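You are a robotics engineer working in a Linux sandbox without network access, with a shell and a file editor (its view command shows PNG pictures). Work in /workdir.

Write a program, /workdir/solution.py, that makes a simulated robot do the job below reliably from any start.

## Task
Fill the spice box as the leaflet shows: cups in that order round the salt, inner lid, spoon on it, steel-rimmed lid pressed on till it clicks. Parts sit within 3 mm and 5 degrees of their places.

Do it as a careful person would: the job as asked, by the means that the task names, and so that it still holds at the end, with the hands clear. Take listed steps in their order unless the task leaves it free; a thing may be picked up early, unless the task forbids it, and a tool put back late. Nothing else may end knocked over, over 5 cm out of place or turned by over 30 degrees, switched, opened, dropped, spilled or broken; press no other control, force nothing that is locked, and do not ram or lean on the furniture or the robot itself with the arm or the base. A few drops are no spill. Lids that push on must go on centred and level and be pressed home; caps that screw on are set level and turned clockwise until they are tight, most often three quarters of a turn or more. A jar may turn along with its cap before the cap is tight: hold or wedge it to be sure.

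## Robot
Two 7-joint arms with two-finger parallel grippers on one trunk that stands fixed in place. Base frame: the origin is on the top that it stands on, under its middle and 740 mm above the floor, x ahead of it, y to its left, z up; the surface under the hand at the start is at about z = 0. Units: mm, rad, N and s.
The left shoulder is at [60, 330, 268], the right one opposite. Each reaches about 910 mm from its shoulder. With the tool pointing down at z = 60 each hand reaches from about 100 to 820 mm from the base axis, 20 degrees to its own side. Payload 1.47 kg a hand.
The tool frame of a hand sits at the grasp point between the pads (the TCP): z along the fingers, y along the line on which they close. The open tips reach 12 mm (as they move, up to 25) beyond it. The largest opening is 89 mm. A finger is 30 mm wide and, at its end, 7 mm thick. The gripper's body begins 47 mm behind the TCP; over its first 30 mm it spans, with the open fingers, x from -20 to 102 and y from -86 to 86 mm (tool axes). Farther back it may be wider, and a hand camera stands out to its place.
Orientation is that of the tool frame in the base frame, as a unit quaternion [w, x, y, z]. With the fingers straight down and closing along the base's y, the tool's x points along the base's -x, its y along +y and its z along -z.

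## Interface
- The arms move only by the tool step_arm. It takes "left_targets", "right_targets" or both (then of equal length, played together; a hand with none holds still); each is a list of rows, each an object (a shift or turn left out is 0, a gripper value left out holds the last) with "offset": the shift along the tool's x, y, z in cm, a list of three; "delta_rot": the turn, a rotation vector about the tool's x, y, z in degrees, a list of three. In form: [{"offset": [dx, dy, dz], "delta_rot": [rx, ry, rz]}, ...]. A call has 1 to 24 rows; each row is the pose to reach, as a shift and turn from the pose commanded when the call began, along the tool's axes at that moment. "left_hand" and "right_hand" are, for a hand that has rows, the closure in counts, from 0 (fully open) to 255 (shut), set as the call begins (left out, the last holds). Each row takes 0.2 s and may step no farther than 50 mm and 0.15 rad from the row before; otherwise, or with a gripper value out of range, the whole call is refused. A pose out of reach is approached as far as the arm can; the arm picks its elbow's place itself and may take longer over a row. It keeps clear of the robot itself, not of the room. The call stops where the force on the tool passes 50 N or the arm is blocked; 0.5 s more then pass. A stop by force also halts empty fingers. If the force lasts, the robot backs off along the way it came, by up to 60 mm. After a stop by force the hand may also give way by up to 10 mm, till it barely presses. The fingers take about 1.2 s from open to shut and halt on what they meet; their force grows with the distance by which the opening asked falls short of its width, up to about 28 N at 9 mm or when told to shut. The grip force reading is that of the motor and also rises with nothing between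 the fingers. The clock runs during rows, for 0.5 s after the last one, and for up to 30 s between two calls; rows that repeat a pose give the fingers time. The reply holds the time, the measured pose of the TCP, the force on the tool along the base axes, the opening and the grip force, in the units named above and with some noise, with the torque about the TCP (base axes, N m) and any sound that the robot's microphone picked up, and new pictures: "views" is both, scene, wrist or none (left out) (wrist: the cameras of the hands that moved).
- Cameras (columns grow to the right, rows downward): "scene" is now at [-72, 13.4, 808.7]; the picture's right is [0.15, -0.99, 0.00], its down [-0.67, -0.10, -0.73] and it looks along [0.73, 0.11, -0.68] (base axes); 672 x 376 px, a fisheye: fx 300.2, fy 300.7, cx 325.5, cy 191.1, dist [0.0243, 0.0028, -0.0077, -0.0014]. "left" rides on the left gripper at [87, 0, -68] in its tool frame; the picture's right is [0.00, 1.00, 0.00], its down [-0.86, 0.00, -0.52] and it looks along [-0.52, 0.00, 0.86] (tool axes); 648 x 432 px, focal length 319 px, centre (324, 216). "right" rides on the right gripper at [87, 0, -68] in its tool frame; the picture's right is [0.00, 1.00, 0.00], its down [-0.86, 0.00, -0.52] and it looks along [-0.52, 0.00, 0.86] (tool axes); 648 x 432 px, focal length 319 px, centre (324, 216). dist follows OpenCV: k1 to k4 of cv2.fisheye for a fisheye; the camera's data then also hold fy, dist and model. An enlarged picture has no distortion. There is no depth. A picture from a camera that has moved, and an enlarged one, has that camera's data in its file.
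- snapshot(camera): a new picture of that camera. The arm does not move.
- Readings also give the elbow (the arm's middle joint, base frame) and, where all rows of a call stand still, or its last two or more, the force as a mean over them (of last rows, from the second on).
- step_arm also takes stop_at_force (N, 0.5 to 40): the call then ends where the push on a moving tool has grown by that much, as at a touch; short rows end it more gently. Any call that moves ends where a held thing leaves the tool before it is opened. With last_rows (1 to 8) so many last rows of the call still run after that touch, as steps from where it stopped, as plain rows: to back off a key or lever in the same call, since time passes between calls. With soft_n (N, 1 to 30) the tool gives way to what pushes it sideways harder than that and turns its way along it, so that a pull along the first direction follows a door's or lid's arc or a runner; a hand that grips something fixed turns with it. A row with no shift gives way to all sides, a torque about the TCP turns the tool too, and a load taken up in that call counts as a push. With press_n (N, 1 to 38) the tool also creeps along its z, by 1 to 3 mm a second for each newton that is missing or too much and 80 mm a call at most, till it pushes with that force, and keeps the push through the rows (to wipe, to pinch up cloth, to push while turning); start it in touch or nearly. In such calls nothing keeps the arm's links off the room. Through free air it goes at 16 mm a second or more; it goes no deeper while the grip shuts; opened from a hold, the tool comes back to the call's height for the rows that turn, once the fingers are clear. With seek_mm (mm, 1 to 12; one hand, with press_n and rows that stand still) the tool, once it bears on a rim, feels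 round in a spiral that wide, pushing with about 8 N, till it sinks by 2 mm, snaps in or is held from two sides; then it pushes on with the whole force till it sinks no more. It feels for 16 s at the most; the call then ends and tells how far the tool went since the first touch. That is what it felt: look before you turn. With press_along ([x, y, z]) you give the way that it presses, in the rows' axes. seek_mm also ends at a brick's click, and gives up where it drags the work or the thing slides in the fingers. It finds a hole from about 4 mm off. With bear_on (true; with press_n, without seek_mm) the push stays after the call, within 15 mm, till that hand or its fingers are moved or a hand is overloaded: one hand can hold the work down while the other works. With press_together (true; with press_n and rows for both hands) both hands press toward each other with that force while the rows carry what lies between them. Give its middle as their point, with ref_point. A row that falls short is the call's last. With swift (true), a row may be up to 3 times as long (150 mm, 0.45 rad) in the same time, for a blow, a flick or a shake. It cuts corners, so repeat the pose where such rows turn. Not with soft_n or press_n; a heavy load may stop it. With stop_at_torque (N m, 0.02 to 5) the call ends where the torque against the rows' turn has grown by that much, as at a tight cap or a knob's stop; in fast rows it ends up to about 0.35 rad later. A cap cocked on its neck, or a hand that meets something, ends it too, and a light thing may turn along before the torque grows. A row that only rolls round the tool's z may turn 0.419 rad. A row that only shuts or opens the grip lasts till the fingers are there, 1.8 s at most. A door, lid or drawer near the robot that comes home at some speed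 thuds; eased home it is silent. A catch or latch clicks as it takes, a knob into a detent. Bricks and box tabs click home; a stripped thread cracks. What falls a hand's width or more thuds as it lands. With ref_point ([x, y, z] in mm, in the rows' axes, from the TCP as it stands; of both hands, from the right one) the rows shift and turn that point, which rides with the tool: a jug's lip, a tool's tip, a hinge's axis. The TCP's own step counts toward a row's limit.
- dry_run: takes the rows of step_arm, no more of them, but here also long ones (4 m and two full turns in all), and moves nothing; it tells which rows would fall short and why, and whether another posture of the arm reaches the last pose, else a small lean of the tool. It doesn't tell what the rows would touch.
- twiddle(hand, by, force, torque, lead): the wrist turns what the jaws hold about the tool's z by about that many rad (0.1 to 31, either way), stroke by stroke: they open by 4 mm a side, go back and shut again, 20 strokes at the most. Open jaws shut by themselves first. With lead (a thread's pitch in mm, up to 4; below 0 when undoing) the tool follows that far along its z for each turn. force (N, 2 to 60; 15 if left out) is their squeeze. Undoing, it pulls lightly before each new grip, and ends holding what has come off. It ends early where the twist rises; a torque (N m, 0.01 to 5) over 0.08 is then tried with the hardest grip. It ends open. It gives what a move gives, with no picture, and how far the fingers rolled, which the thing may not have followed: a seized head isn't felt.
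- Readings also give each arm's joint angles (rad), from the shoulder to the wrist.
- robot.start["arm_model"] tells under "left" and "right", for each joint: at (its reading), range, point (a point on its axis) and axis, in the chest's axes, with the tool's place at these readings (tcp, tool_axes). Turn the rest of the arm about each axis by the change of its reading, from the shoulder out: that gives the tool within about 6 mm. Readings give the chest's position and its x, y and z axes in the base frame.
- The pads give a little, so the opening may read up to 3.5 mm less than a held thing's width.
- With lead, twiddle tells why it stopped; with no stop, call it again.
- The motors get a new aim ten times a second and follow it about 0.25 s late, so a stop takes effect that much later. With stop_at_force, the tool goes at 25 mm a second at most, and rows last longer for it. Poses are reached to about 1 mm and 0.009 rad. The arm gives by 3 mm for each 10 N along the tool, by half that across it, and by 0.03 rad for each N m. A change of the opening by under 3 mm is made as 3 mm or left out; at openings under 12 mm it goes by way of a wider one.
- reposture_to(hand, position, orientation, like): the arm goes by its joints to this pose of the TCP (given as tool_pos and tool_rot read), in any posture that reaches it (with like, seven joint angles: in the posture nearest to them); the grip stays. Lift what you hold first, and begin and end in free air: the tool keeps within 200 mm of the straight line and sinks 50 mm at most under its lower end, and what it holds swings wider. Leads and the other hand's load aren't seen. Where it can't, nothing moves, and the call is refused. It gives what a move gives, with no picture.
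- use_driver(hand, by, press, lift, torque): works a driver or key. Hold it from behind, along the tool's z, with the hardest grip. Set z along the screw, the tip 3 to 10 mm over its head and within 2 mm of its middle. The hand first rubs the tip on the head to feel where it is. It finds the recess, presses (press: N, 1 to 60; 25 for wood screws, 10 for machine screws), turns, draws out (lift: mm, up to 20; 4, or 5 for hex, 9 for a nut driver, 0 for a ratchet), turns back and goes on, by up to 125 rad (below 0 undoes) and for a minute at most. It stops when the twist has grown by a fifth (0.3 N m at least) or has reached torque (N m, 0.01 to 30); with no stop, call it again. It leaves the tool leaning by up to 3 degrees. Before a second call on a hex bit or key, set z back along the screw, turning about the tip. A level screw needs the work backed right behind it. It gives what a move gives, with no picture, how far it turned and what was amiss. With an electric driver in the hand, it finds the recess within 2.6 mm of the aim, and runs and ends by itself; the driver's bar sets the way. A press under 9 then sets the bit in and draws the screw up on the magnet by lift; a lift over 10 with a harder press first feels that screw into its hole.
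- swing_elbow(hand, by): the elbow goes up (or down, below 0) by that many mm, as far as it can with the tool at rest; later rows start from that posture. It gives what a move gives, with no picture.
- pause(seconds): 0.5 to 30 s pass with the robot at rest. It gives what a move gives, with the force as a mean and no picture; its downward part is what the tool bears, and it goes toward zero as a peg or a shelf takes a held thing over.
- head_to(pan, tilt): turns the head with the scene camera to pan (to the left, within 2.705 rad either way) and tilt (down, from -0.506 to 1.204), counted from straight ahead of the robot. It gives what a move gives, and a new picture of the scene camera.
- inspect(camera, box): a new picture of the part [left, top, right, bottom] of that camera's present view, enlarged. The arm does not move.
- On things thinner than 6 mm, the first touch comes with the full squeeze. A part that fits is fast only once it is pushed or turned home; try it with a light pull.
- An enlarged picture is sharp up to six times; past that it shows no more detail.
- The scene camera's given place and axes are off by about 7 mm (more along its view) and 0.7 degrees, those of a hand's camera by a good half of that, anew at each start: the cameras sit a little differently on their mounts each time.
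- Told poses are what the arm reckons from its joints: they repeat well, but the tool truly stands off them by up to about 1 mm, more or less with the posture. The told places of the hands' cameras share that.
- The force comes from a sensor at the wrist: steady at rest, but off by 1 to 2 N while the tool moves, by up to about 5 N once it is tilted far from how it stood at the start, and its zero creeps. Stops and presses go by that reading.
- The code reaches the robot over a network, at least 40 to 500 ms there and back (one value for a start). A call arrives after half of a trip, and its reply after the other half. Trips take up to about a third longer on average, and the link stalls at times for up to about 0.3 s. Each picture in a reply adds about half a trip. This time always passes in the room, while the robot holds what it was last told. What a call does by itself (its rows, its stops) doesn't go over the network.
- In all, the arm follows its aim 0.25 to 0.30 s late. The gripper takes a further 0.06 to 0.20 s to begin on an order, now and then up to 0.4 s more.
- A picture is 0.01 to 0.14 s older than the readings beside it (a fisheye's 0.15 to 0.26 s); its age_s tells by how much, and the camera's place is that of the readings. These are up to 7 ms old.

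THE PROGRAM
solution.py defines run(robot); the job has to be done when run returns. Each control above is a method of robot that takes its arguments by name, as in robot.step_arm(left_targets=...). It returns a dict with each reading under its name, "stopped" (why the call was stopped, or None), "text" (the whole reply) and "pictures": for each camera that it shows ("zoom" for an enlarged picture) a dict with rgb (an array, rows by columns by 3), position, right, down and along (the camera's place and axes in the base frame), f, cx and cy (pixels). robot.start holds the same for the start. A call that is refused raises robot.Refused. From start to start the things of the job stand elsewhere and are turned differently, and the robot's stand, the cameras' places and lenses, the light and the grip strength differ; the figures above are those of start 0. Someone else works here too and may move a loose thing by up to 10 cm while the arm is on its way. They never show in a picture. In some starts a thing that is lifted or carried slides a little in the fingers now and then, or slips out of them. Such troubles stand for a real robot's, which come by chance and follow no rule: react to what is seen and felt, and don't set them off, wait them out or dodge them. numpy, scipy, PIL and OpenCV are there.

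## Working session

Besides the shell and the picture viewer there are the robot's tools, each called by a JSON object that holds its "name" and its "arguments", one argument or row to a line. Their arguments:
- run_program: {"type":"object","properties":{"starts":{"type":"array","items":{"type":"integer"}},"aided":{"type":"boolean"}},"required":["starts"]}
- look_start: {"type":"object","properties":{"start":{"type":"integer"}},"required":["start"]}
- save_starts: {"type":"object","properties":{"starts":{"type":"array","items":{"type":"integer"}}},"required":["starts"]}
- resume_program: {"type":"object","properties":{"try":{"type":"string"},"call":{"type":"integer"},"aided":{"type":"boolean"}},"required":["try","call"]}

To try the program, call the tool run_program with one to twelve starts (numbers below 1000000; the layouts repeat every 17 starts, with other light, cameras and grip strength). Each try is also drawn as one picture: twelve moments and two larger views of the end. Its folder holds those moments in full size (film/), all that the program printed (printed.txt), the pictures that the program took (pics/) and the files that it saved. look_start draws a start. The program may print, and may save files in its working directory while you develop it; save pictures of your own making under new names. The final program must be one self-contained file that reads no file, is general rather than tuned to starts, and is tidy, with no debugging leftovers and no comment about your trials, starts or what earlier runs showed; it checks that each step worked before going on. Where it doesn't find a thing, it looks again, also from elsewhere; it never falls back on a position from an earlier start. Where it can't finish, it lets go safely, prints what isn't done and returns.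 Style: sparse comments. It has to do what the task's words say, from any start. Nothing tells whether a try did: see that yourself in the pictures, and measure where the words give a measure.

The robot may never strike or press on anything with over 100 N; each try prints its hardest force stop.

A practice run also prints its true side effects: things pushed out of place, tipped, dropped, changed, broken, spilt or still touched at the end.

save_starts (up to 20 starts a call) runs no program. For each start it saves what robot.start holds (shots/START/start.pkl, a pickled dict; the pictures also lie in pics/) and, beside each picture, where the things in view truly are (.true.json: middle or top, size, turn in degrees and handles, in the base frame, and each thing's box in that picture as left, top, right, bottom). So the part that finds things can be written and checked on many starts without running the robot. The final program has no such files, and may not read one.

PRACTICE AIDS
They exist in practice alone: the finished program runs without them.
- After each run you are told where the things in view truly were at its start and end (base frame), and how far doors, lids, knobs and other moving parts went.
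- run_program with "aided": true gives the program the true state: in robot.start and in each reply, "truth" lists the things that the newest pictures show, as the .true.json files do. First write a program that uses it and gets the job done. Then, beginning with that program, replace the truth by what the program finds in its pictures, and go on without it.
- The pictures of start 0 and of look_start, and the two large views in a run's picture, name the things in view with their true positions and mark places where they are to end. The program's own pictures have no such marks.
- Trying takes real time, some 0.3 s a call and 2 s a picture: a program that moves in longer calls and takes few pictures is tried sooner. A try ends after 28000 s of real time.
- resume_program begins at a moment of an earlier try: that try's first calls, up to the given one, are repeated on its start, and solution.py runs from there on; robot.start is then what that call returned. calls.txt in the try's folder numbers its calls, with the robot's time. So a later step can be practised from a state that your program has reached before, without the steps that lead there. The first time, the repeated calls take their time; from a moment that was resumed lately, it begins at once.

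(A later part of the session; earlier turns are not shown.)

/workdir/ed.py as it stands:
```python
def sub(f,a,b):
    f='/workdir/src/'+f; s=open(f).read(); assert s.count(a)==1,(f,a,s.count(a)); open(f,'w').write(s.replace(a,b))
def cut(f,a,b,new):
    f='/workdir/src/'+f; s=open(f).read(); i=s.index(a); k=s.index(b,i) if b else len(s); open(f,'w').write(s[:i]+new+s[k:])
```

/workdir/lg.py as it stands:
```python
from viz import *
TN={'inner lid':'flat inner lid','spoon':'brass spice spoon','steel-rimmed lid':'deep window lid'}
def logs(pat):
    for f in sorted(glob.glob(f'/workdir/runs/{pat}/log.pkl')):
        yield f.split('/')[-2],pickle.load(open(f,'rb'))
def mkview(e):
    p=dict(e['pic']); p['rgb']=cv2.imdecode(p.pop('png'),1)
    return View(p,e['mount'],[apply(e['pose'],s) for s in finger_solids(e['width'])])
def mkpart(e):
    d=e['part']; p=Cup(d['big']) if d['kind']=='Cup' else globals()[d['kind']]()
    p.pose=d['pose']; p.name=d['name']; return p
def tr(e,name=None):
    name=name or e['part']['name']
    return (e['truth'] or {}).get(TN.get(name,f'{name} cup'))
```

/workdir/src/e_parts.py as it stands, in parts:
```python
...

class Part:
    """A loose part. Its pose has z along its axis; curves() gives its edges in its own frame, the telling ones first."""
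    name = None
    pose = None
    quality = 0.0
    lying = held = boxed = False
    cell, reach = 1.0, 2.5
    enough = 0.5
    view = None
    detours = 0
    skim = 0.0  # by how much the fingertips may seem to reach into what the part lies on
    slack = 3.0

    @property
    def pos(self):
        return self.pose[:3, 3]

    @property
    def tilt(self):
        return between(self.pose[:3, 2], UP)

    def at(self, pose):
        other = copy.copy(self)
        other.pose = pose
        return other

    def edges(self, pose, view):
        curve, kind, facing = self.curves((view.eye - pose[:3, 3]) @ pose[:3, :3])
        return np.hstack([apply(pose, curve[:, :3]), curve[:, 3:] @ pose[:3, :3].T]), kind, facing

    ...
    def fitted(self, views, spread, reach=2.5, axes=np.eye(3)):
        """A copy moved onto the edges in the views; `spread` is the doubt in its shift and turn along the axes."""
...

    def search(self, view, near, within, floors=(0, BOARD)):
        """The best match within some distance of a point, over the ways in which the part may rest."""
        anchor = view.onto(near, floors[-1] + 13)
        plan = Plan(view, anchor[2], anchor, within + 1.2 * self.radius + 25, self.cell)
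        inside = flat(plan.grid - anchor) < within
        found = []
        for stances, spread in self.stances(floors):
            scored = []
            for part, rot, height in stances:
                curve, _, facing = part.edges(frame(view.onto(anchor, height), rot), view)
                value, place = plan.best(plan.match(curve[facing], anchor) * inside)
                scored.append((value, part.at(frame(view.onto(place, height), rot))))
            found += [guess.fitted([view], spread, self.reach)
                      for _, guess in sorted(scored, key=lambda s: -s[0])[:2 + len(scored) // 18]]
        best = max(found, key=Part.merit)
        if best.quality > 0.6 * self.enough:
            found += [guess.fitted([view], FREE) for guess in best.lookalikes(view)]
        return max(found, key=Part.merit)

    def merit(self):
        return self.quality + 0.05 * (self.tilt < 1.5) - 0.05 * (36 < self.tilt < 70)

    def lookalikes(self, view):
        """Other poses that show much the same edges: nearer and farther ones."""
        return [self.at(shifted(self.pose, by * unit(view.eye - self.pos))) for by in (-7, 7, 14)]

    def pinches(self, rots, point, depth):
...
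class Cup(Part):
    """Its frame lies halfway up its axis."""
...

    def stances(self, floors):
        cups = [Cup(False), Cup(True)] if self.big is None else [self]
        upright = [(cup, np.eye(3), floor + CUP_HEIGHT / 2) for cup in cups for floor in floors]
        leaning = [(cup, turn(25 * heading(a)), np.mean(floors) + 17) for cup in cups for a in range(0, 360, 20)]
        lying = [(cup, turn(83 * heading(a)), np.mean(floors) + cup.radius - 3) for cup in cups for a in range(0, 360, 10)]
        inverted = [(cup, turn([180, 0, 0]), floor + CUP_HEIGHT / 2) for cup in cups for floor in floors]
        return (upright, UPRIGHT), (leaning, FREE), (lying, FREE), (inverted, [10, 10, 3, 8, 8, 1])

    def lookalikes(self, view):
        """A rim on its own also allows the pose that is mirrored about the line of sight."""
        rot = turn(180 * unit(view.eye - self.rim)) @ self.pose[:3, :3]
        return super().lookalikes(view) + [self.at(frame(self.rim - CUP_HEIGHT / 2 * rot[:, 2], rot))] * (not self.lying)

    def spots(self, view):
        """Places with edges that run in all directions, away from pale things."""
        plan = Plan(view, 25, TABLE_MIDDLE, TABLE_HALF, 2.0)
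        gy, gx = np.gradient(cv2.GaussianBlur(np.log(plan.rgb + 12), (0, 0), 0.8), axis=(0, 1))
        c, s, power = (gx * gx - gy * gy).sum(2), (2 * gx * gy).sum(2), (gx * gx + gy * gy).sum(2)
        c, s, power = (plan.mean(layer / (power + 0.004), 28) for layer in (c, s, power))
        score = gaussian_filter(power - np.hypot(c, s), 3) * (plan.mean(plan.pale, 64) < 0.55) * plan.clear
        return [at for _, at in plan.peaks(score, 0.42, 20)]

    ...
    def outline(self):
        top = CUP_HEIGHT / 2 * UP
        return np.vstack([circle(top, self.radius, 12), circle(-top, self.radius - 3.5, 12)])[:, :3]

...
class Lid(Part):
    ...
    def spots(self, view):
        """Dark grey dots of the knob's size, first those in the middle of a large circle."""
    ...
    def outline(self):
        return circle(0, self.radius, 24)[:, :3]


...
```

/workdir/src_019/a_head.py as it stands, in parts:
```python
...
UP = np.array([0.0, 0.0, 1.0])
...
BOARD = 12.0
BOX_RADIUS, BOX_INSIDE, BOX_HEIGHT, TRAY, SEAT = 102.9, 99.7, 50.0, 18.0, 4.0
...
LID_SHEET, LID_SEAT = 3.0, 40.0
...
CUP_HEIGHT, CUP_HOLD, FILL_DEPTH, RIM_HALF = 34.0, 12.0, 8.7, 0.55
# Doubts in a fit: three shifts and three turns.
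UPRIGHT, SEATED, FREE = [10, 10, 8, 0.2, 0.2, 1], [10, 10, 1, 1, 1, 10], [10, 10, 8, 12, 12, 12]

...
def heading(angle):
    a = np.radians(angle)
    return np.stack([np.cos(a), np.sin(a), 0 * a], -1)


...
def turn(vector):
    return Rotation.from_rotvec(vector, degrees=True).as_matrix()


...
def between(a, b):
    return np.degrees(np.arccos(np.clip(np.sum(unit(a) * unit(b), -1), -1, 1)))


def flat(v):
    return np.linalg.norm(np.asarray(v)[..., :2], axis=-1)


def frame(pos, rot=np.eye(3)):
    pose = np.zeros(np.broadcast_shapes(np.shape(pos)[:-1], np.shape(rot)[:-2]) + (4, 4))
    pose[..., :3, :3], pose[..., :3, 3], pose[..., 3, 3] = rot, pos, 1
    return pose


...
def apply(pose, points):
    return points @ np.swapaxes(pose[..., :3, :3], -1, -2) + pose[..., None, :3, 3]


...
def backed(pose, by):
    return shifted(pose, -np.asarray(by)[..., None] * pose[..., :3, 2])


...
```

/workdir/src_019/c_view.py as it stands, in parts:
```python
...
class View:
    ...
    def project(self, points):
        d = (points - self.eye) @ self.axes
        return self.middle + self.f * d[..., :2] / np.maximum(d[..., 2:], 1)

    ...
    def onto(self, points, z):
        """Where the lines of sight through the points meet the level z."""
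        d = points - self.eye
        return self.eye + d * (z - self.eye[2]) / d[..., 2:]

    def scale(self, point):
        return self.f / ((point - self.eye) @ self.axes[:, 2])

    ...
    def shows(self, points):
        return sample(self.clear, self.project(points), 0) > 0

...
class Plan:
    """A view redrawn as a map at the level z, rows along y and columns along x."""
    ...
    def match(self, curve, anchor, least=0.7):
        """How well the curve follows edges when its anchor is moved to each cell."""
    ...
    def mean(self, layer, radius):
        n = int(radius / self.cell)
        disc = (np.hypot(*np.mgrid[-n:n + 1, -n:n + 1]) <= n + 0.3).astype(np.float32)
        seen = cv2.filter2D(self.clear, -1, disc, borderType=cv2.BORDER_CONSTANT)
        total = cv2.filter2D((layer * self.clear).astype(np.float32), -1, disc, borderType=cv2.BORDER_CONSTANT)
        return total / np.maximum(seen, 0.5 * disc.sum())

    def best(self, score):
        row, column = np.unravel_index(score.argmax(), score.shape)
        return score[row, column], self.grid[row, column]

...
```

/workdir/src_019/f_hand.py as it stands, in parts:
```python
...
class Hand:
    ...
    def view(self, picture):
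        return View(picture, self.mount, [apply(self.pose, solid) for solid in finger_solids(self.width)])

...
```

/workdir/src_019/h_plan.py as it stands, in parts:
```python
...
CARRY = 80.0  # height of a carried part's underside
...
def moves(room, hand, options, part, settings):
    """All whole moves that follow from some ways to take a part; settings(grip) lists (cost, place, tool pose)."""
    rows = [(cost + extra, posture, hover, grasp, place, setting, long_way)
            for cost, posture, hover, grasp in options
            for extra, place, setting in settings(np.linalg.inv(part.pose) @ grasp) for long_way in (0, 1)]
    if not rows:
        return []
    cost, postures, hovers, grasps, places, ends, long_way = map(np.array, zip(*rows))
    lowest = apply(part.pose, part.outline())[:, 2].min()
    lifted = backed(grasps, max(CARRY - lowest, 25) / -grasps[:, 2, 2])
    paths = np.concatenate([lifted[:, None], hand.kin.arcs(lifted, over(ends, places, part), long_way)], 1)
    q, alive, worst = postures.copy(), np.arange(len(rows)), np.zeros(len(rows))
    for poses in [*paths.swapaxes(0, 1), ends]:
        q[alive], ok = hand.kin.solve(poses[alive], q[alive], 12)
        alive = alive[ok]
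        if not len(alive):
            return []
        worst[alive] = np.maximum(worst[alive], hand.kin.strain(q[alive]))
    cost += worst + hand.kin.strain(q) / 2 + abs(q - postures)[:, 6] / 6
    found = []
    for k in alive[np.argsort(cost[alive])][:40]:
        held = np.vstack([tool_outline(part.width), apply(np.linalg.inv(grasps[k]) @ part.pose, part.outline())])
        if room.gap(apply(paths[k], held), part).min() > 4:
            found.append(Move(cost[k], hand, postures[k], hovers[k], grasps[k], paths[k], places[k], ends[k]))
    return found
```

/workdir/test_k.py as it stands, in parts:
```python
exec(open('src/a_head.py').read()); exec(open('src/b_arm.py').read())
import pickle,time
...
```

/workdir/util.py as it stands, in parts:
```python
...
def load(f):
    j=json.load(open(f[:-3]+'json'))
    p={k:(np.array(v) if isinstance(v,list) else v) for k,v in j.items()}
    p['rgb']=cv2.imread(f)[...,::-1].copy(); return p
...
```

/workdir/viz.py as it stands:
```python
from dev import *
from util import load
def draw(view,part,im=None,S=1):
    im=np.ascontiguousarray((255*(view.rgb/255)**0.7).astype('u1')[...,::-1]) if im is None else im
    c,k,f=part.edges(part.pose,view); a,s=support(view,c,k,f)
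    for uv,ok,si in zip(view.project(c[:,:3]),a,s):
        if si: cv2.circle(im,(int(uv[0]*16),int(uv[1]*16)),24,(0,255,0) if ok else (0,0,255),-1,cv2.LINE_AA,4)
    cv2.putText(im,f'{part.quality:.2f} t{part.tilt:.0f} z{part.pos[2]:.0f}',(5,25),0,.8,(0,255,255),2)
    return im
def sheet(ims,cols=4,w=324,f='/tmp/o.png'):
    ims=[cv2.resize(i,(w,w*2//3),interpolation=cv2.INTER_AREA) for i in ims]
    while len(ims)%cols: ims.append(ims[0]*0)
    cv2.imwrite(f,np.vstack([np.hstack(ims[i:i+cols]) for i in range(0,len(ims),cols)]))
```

View /tmp/o.png

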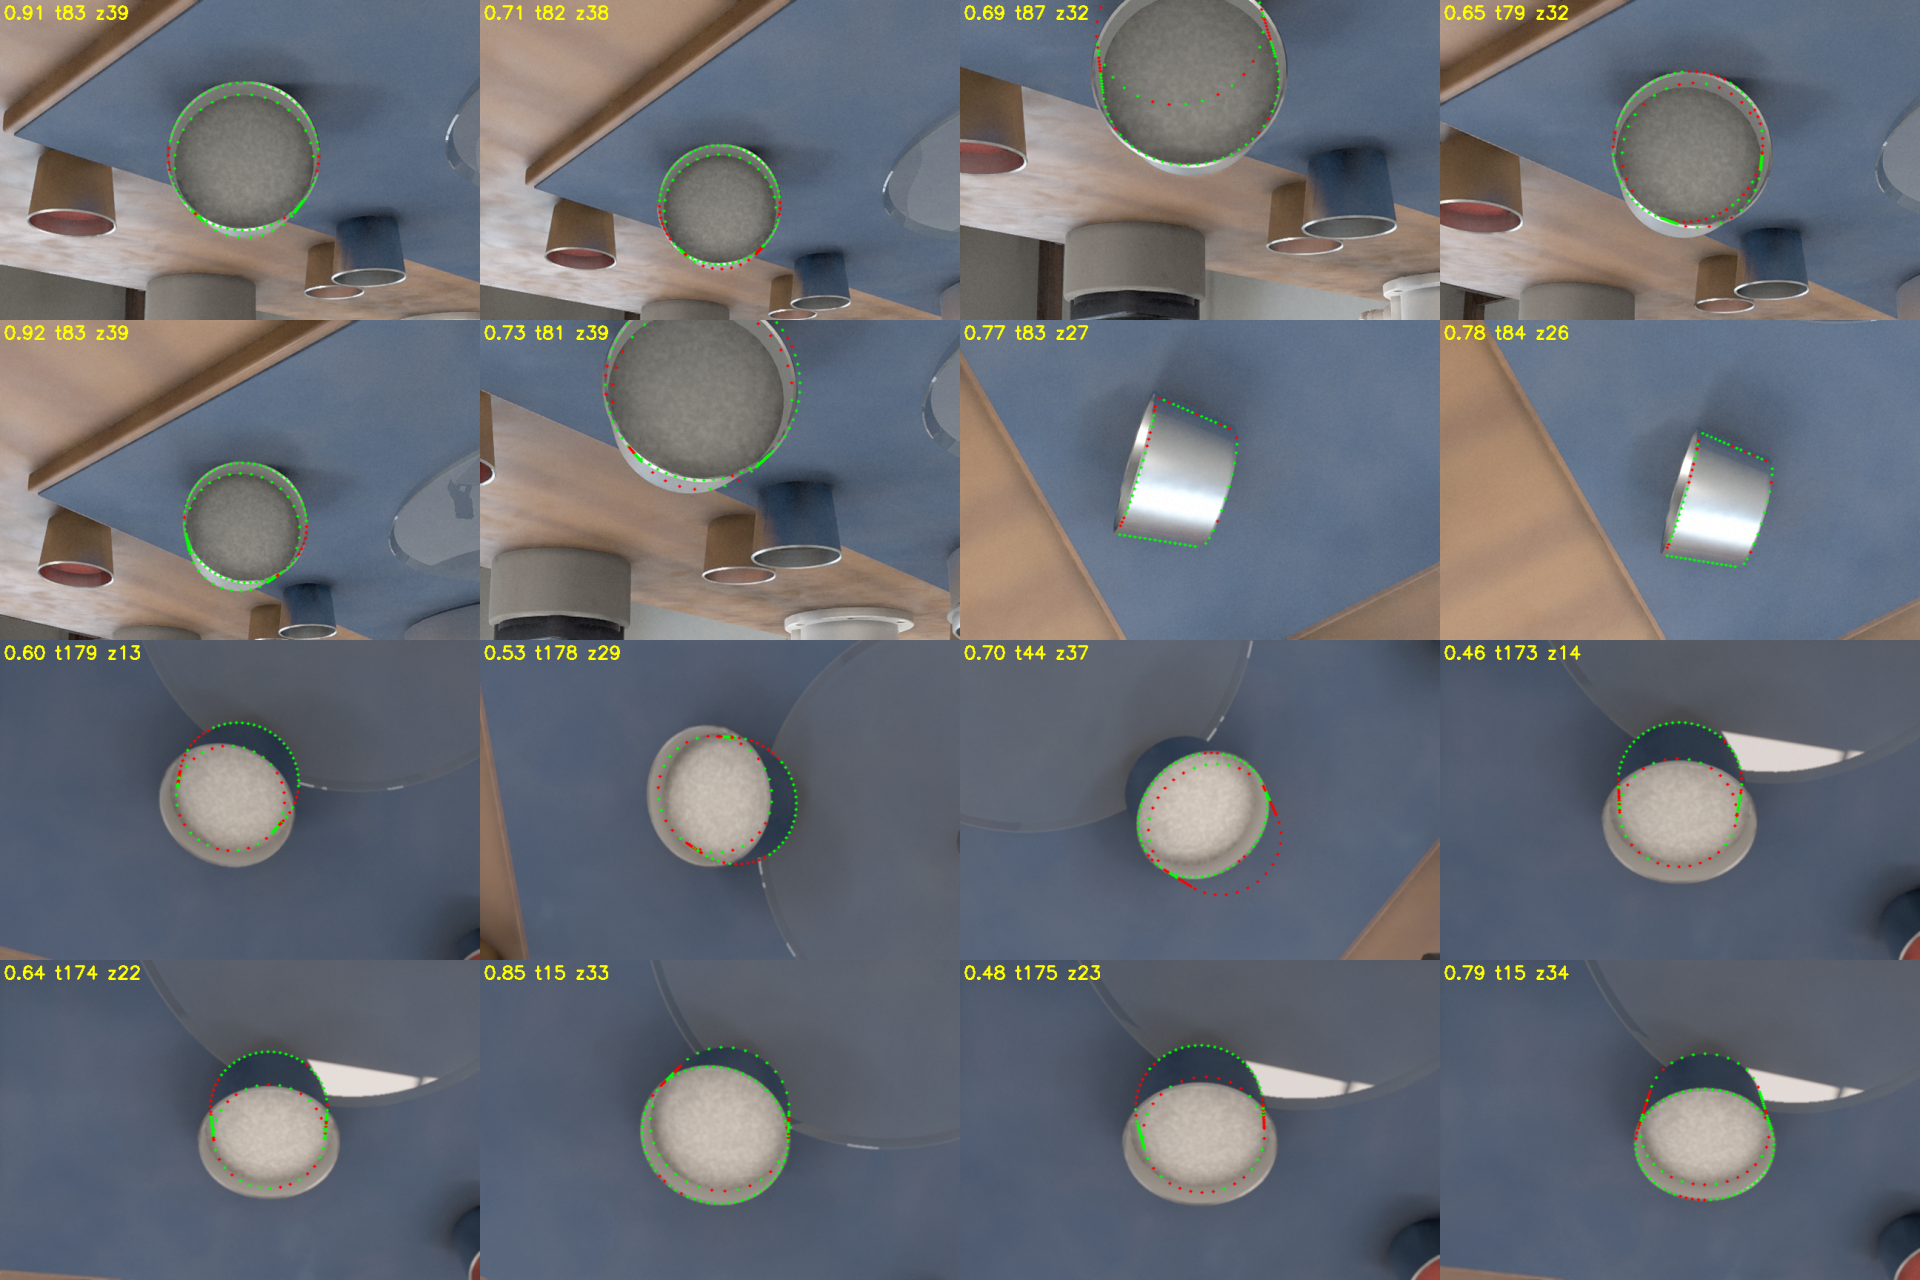

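```bash
cd /workdir && cat > mkbench.py <<'E'
from lg import *
B=[]
for r,L in list(logs('017_*'))+list(logs('018_*'))+list(logs('019_*')):
    seen=[]
    for e in L:
        if not e['part'] or e['part']['kind']!='Cup' or 'sighting' not in e['stack'] or not e['part']['name']: continue
        t=tr(e)
        if not t: continue
        v=mkview(e); c=np.array(t['centre'])
        if not v.shows(c[None])[0] or np.linalg.norm(v.project(c)-v.size/2)>25*v.scale(c): continue
        key=np.r_[v.eye,c]
        if any(np.linalg.norm(key-k)<15 for k in seen): continue
        seen.append(key)
        hard=t['tilt']>3 or c[2]>30
        if hard or len(seen)%6==0: B.append((r,e,t))
pickle.dump(B,open('bench.pkl','wb')); print(len(B))
E
python3 mkbench.py; cat > t30.py <<'E'
from lg import *
from multiprocessing import Pool
cv2.setNumThreads(1)
B=pickle.load(open('bench.pkl','rb'))
def one(k):
    r,e,t=B[k]; p=mkpart(e); v=mkview(e); c=np.array(t['centre']); box=e['box']; p.pose=None
    floors=box[2]+np.array([SEAT,TRAY,SEAT+CUP_HEIGHT]) if flat(c-box[:3])<BOX_RADIUS else (0,BOARD)
    t0=time.time(); f=p.search(v,c+[6,-5,0],24,floors); return f.pose,f.quality,time.time()-t0,np.linalg.norm(v.eye-c)
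if __name__=='__main__':
    with Pool(2) as P: R=P.map(one,range(len(B)))
    bad=[];ims=[];miss=0
    for k,((r,e,t),(pose,q,dt,d)) in enumerate(zip(B,R)):
        err=np.linalg.norm(pose[:3,3]-t['centre']); tilt=between(pose[:3,2],UP)
        wrong=err>3+d/50 or abs(tilt-t['tilt'])>7
        if wrong or q<0.66:
            bad.append(k); miss+=q<0.66
            if len(sys.argv)>1: print(k,r[:3],r[9:],e['part']['name'][:5],'d',round(d),'z',t['centre'][2],'tilt',t['tilt'],'-> err',round(err),'tilt',round(tilt),'q',round(q,2))
            p=mkpart(e).at(pose); p.quality=q; ims.append(draw(mkview(e),p))
    print(len(B),'bad',len(bad),'of which below enough',miss,'time',round(np.mean([x[2] for x in R]),2),'q',round(np.mean([x[1] for x in R]),3)); sheet(ims[:24],6,300)
E
OMP_NUM_THREADS=1 python3 t30.py v
```

```text
129
44 019 120 carda d 200 z 67.0 tilt 6 -> err 22 tilt 172 q 0.79
47 019 120 carda d 228 z 67.0 tilt 6 -> err 53 tilt 0 q 0.56
50 019 120 carda d 248 z 67.0 tilt 6 -> err 10 tilt 174 q 0.7
77 019 124 salt d 363 z 38.0 tilt 84 -> err 11 tilt 83 q 0.77
78 019 124 salt d 255 z 38.0 tilt 84 -> err 17 tilt 86 q 0.7
81 019 124 salt d 258 z 38.0 tilt 84 -> err 6 tilt 81 q 0.64
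84 019 124 salt d 260 z 38.0 tilt 84 -> err 17 tilt 87 q 0.71
92 019 125 musta d 384 z 33.0 tilt 89 -> err 27 tilt 84 q 0.72
96 019 125 red l d 231 z 35.0 tilt 93 -> err 26 tilt 93 q 0.79
98 019 125 red l d 226 z 35.0 tilt 93 -> err 21 tilt 83 q 0.67
99 019 125 red l d 362 z 35.0 tilt 93 -> err 12 tilt 85 q 0.75
103 019 125 red l d 240 z 32.0 tilt 11 -> err 6 tilt 173 q 0.53
106 019 125 red l d 207 z 32.0 tilt 11 -> err 16 tilt 171 q 0.63
125 019 128 salt d 381 z 35.0 tilt 16 -> err 22 tilt 179 q 0.57
126 019 128 salt d 214 z 35.0 tilt 16 -> err 9 tilt 85 q 0.43
129 bad 15 of which below enough 6 time 0.72 q 0.864
```

View /tmp/o.png

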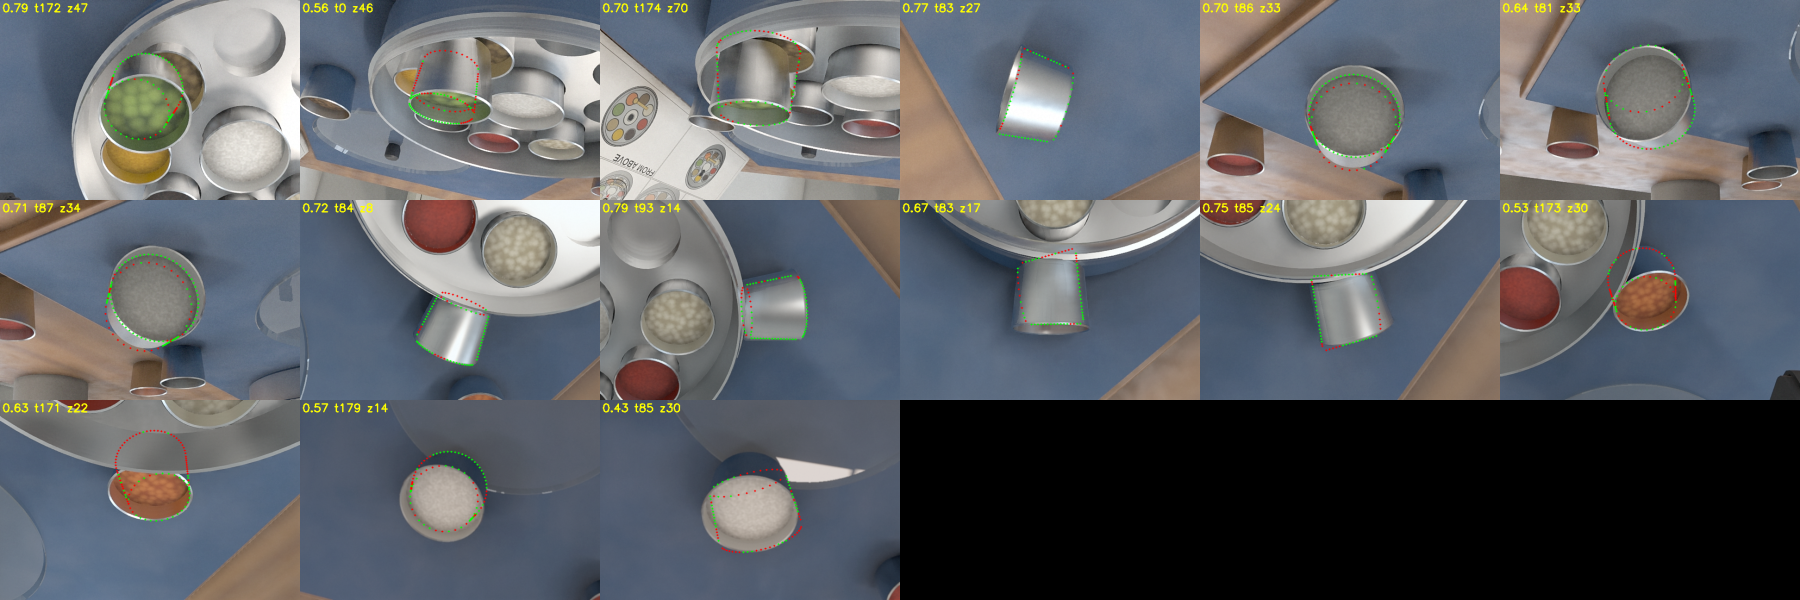

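```bash
cd /workdir && python3 - <<'E'
from ed import *
cut('e_parts.py',"    def search(self, view, near","    def lookalikes(self, view):\n        \"\"\"Other",'''    def search(self, view, near, within, floors=(0, BOARD)):
        """The best match within some distance of a point, over the ways in which the part may rest."""
        def merit(part):
            return part.quality + 0.05 * (part.tilt < 1.5) - 0.05 * (36 < part.tilt < 70) - max(floors[0] - 2 - part.lowest, 0) / 40

        anchor = view.onto(near, floors[-1] + 13)
        plan = Plan(view, anchor[2], anchor, within + 1.2 * self.radius + 25, self.cell)
        inside = flat(plan.grid - anchor) < within
        found = []
        if self.pose is not None and flat(view.onto(self.pos, anchor[2]) - anchor) < within:
            found.append(self.fitted([view], FREE, 4))
        for stances, spread in self.stances():
            scored = []
            for (part, rot), floor in itertools.product(stances, floors):
                height = floor - (part.outline() @ rot[2]).min()
                curve, _, facing = part.edges(frame(view.onto(anchor, height), rot), view)
                value, place = plan.best(plan.match(curve[facing], anchor) * inside)
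                scored.append((value, part.at(frame(view.onto(place, height), rot))))
            found += [guess.fitted([view], spread, self.reach)
                      for _, guess in sorted(scored, key=lambda s: -s[0])[:2 + len(scored) // 24]]
            if max(map(merit, found)) > 0.88:
                return max(found, key=merit)
        found += [guess.fitted([view], FREE) for guess in max(found, key=merit).lookalikes(view)]
        return max(found, key=merit)

''')
sub('e_parts.py','''    def at(self, pose):
''','''    @property
    def lowest(self):
        return apply(self.pose, self.outline())[:, 2].min()

    def at(self, pose):
''')
sub('h_plan.py','''    lowest = apply(part.pose, part.outline())[:, 2].min()
    lifted = backed(grasps, max(CARRY - lowest, 25) / -grasps[:, 2, 2])''','''    lifted = backed(grasps, max(CARRY - part.lowest, 25) / -grasps[:, 2, 2])''')
cut('e_parts.py',"    def stances(self, floors):\n        cups =","    def lookalikes(self, view):\n        \"\"\"A rim",'''    def stances(self):
        cups = [Cup(False), Cup(True)] if self.big is None else [self]
        groups = ((tilted(0), UPRIGHT), (tilted(13, 36) + tilted(26, 20), FREE), (tilted(84, 12), RESTING), (tilted(180), INVERTED))
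        return [(list(itertools.product(cups, rots)), spread) for rots, spread in groups]

''')
cut('e_parts.py',"    def stances(self, floors):\n        level =","    def spots(self, view):\n        \"\"\"Dark",'''    def stances(self):
        leaning = tilted(6, 45) + tilted(12, 36) + tilted(18, 24) + tilted(24, 20) + tilted(30, 20)
        return [([(self, rot) for rot in rots], spread) for rots, spread in ((tilted(0), LEVEL), (leaning, FREE))]

''')
sub('e_parts.py','''    def stances(self, floors):
        return [([(self, turn(a * UP), max(floors[0] + LID_SHEET, 16)) for a in range(0, 360, 8)], [10, 10, 8, 1, 1, 12])]
''','''    def stances(self):
        return [([(self, turn(a * UP)) for a in range(0, 360, 8)], LEVEL)]
''')
sub('e_parts.py','''class Part:
''','''def tilted(tilt, step=360):
    return [turn(tilt * heading(a)) for a in range(0, 360, step)]


class Part:
''')
sub('a_head.py',"UPRIGHT, SEATED, FREE = [10, 10, 8, 0.2, 0.2, 1], [10, 10, 1, 1, 1, 10], [10, 10, 8, 12, 12, 12]",
"UPRIGHT, LEVEL, SEATED = [10, 10, 8, 0.2, 0.2, 1], [10, 10, 6, 1, 1, 12], [10, 10, 1, 1, 1, 10]\nRESTING, INVERTED, FREE = [10, 10, 2, 10, 10, 12], [10, 10, 3, 8, 8, 1], [10, 10, 8, 12, 12, 12]")
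E
OMP_NUM_THREADS=1 python3 t30.py v
```

```text
44 019 120 carda d 200 z 67.0 tilt 6 -> err 22 tilt 172 q 0.79
47 019 120 carda d 228 z 67.0 tilt 6 -> err 53 tilt 0 q 0.56
50 019 120 carda d 248 z 67.0 tilt 6 -> err 69 tilt 86 q 0.69
92 019 125 musta d 384 z 33.0 tilt 89 -> err 17 tilt 81 q 0.62
98 019 125 red l d 226 z 35.0 tilt 93 -> err 18 tilt 85 q 0.7
99 019 125 red l d 362 z 35.0 tilt 93 -> err 14 tilt 82 q 0.76
117 019 127 turme d 303 z 32.0 tilt 83 -> err 11 tilt 175 q 0.53
129 bad 7 of which below enough 3 time 0.8 q 0.868
```

```bash
cd /workdir && cat > t31.py <<'E'
from t30 import *
ims=[]
for k in map(int,sys.argv[1:]):
    r,e,t=B[k]; p=mkpart(e); v=mkview(e); c=np.array(t['centre'])
    F=[p.at(frame(c,rot)).fitted([v],[1,1,1,3,3,3]) for rot in tilted(t['tilt'],15 if t['tilt']>30 else 45)]
    f=max(F,key=lambda f:f.quality); print(k,(f.pos-c).round(1),round(f.tilt),round(f.quality,2),'box',e['box'].round(0),c); ims.append(draw(v,f))
sheet(ims,4,450)
E
python3 t31.py 44 47 50 92 98 99 117
```

```text
44 [ 0.5 -1.1  0.2] 6 0.96 box [ 341. -150.   12.   -0.] [ 396. -201.   67.]
47 [ 0.5 -0.7 -0.4] 5 0.92 box [ 341. -150.   12.   -0.] [ 396. -201.   67.]
50 [ 0.7 -0.7 -0.3] 6 0.89 box [ 341. -150.   12.   -0.] [ 396. -201.   67.]
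92 [ 1.6 -0.5 -0.4] 90 0.62 box [353. -68.  13.  -2.] [297.  43.  33.]
98 [ 0.7 -1.8 -0.1] 90 0.55 box [352. -68.  12.  -2.] [266.  19.  35.]
99 [-0.3 -0.1 -0.6] 88 0.64 box [352. -68.  12.  -2.] [266.  19.  35.]
117 [ 0.2  0.1 -0.1] 82 0.81 box [340. -50.  12.  -0.] [ 472. -158.   32.]
```

View /tmp/o.png

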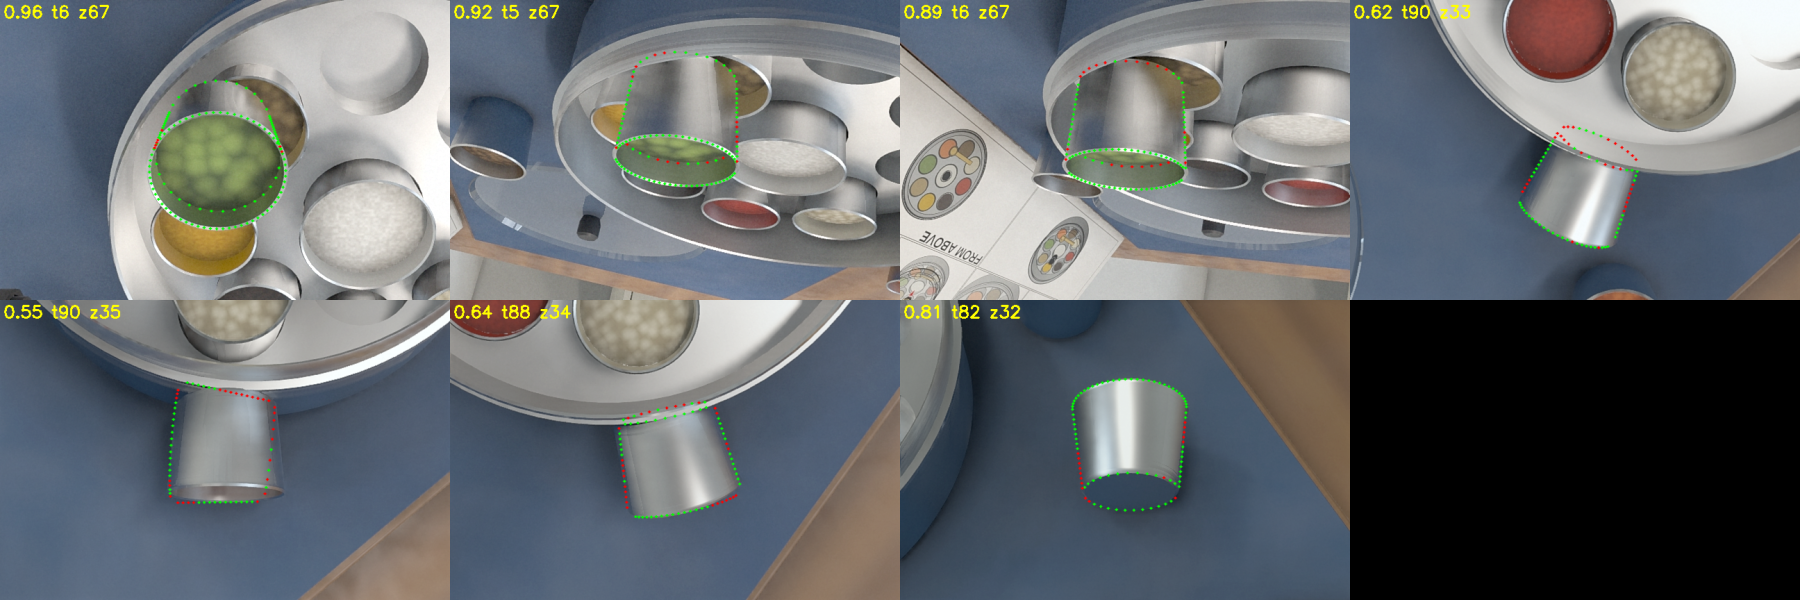

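```bash
cd /workdir && python3 - <<'E'
from ed import *
cut('e_parts.py',"        for stances, spread in self.stances():","        found += [guess.fitted([view], FREE) for guess in max",'''        for stances, spread in self.stances():
            for floor in floors:
                scored = []
                for part, rot in stances:
                    height = floor - (part.outline() @ rot[2]).min()
                    curve, _, facing = part.edges(frame(view.onto(anchor, height), rot), view)
                    value, place = plan.best(plan.match(curve[facing], anchor) * inside)
                    scored.append((value, part.at(frame(view.onto(place, height), rot))))
                found += [guess.fitted([view], spread, self.reach) for _, guess in sorted(scored, key=lambda s: -s[0])[:3]]
            if max(map(merit, found)) > 0.88:
                return max(found, key=merit)
''')
sub('e_parts.py',"(tilted(13, 36) + tilted(26, 20), FREE)","(tilted(7, 60) + tilted(16, 30) + tilted(27, 20), FREE)")
E
OMP_NUM_THREADS=1 python3 t30.py v
```

```text
92 019 125 musta d 384 z 33.0 tilt 89 -> err 17 tilt 81 q 0.62
98 019 125 red l d 226 z 35.0 tilt 93 -> err 18 tilt 85 q 0.7
99 019 125 red l d 362 z 35.0 tilt 93 -> err 14 tilt 82 q 0.76
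129 bad 3 of which below enough 1 time 0.83 q 0.878
```

```bash
cd /workdir && cat > t32.py <<'E'
from lg import *
ims=[]
for run,t0,n in (('019_start123',516,6),('019_start120',300,3),('019_start122',300,3)):
  for r,L in logs(run):
    seen=[]
    for e in L:
        if e['part'] and e['part']['name']=='spoon' and e['t']>t0 and e['stack'][0]=='zoom' and tr(e):
            v=mkview(e); c=np.array(tr(e)['centre'])
            if np.linalg.norm(v.project(c)-v.size/2)>25*v.scale(c) or any(np.linalg.norm(v.eye-s)<30 for s in seen) or len(seen)>=n: continue
            seen.append(v.eye); print(run,e['t'],tr(e),round(np.linalg.norm(v.eye-c)))
            im=np.ascontiguousarray((255*(v.rgb/255)**0.7).astype('u1')[...,::-1]); k=v.scale(c)*55
            ims.append(cv2.resize(cv2.getRectSubPix(im,(int(3*k*0.7),int(2*k*0.7)),tuple(map(float,v.project(c)))),(450,300)))
sheet(ims,4,450)
E
python3 t32.py | cut -c1-170
```

```text
019_start123 522.8 {'name': 'brass spice spoon', 'centre': [335.0, -497.0, 21.0], 'size': [82.0, 24.0, 11.0], 'yaw': -101.0, 'tilt': 82, 'foot_top_z': [5.0, 37.0]} 395
019_start123 536.0 {'name': 'brass spice spoon', 'centre': [335.0, -497.0, 21.0], 'size': [82.0, 24.0, 11.0], 'yaw': -101.0, 'tilt': 82, 'foot_top_z': [5.0, 37.0]} 228
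019_start123 539.9 {'name': 'brass spice spoon', 'centre': [335.0, -497.0, 21.0], 'size': [82.0, 24.0, 11.0], 'yaw': -101.0, 'tilt': 82, 'foot_top_z': [5.0, 37.0]} 388
019_start123 596.5 {'name': 'brass spice spoon', 'centre': [335.0, -497.0, 21.0], 'size': [82.0, 24.0, 11.0], 'yaw': -101.0, 'tilt': 82, 'foot_top_z': [5.0, 37.0]} 487
019_start123 781.8 {'name': 'brass spice spoon', 'centre': [335.0, -497.0, 21.0], 'size': [82.0, 24.0, 11.0], 'yaw': -101.0, 'tilt': 82, 'foot_top_z': [5.0, 37.0]} 159
019_start123 788.9 {'name': 'brass spice spoon', 'centre': [335.0, -497.0, 21.0], 'size': [82.0, 24.0, 11.0], 'yaw': -102.0, 'tilt': 82, 'foot_top_z': [5.0, 37.0]} 242
019_start120 477.9 {'name': 'brass spice spoon', 'centre': [308.0, -528.0, 26.0], 'size': [82.0, 24.0, 11.0], 'yaw': -90.0, 'tilt': 0, 'foot_top_z': [20.0, 31.0]} 220
019_start120 480.0 {'name': 'brass spice spoon', 'centre': [308.0, -528.0, 26.0], 'size': [82.0, 24.0, 11.0], 'yaw': -90.0, 'tilt': 0, 'foot_top_z': [20.0, 31.0]} 155
019_start120 494.9 {'name': 'brass spice spoon', 'centre': [352.0, -442.0, 18.0], 'size': [82.0, 24.0, 11.0], 'yaw': -90.0, 'tilt': 0, 'foot_top_z': [12.0, 23.0]} 227
019_start122 485.5 {'name': 'brass spice spoon', 'centre': [308.0, -478.0, 26.0], 'size': [82.0, 24.0, 11.0], 'yaw': -90.0, 'tilt': 0, 'foot_top_z': [20.0, 31.0]} 224
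019_start122 487.9 {'name': 'brass spice spoon', 'centre': [308.0, -478.0, 26.0], 'size': [82.0, 24.0, 11.0], 'yaw': -90.0, 'tilt': 0, 'foot_top_z': [20.0, 31.0]} 156
019_start122 503.6 {'name': 'brass spice spoon', 'centre': [359.0, -357.0, 18.0], 'size': [82.0, 24.0, 11.0], 'yaw': -88.0, 'tilt': 0, 'foot_top_z': [12.0, 23.0]} 231
```

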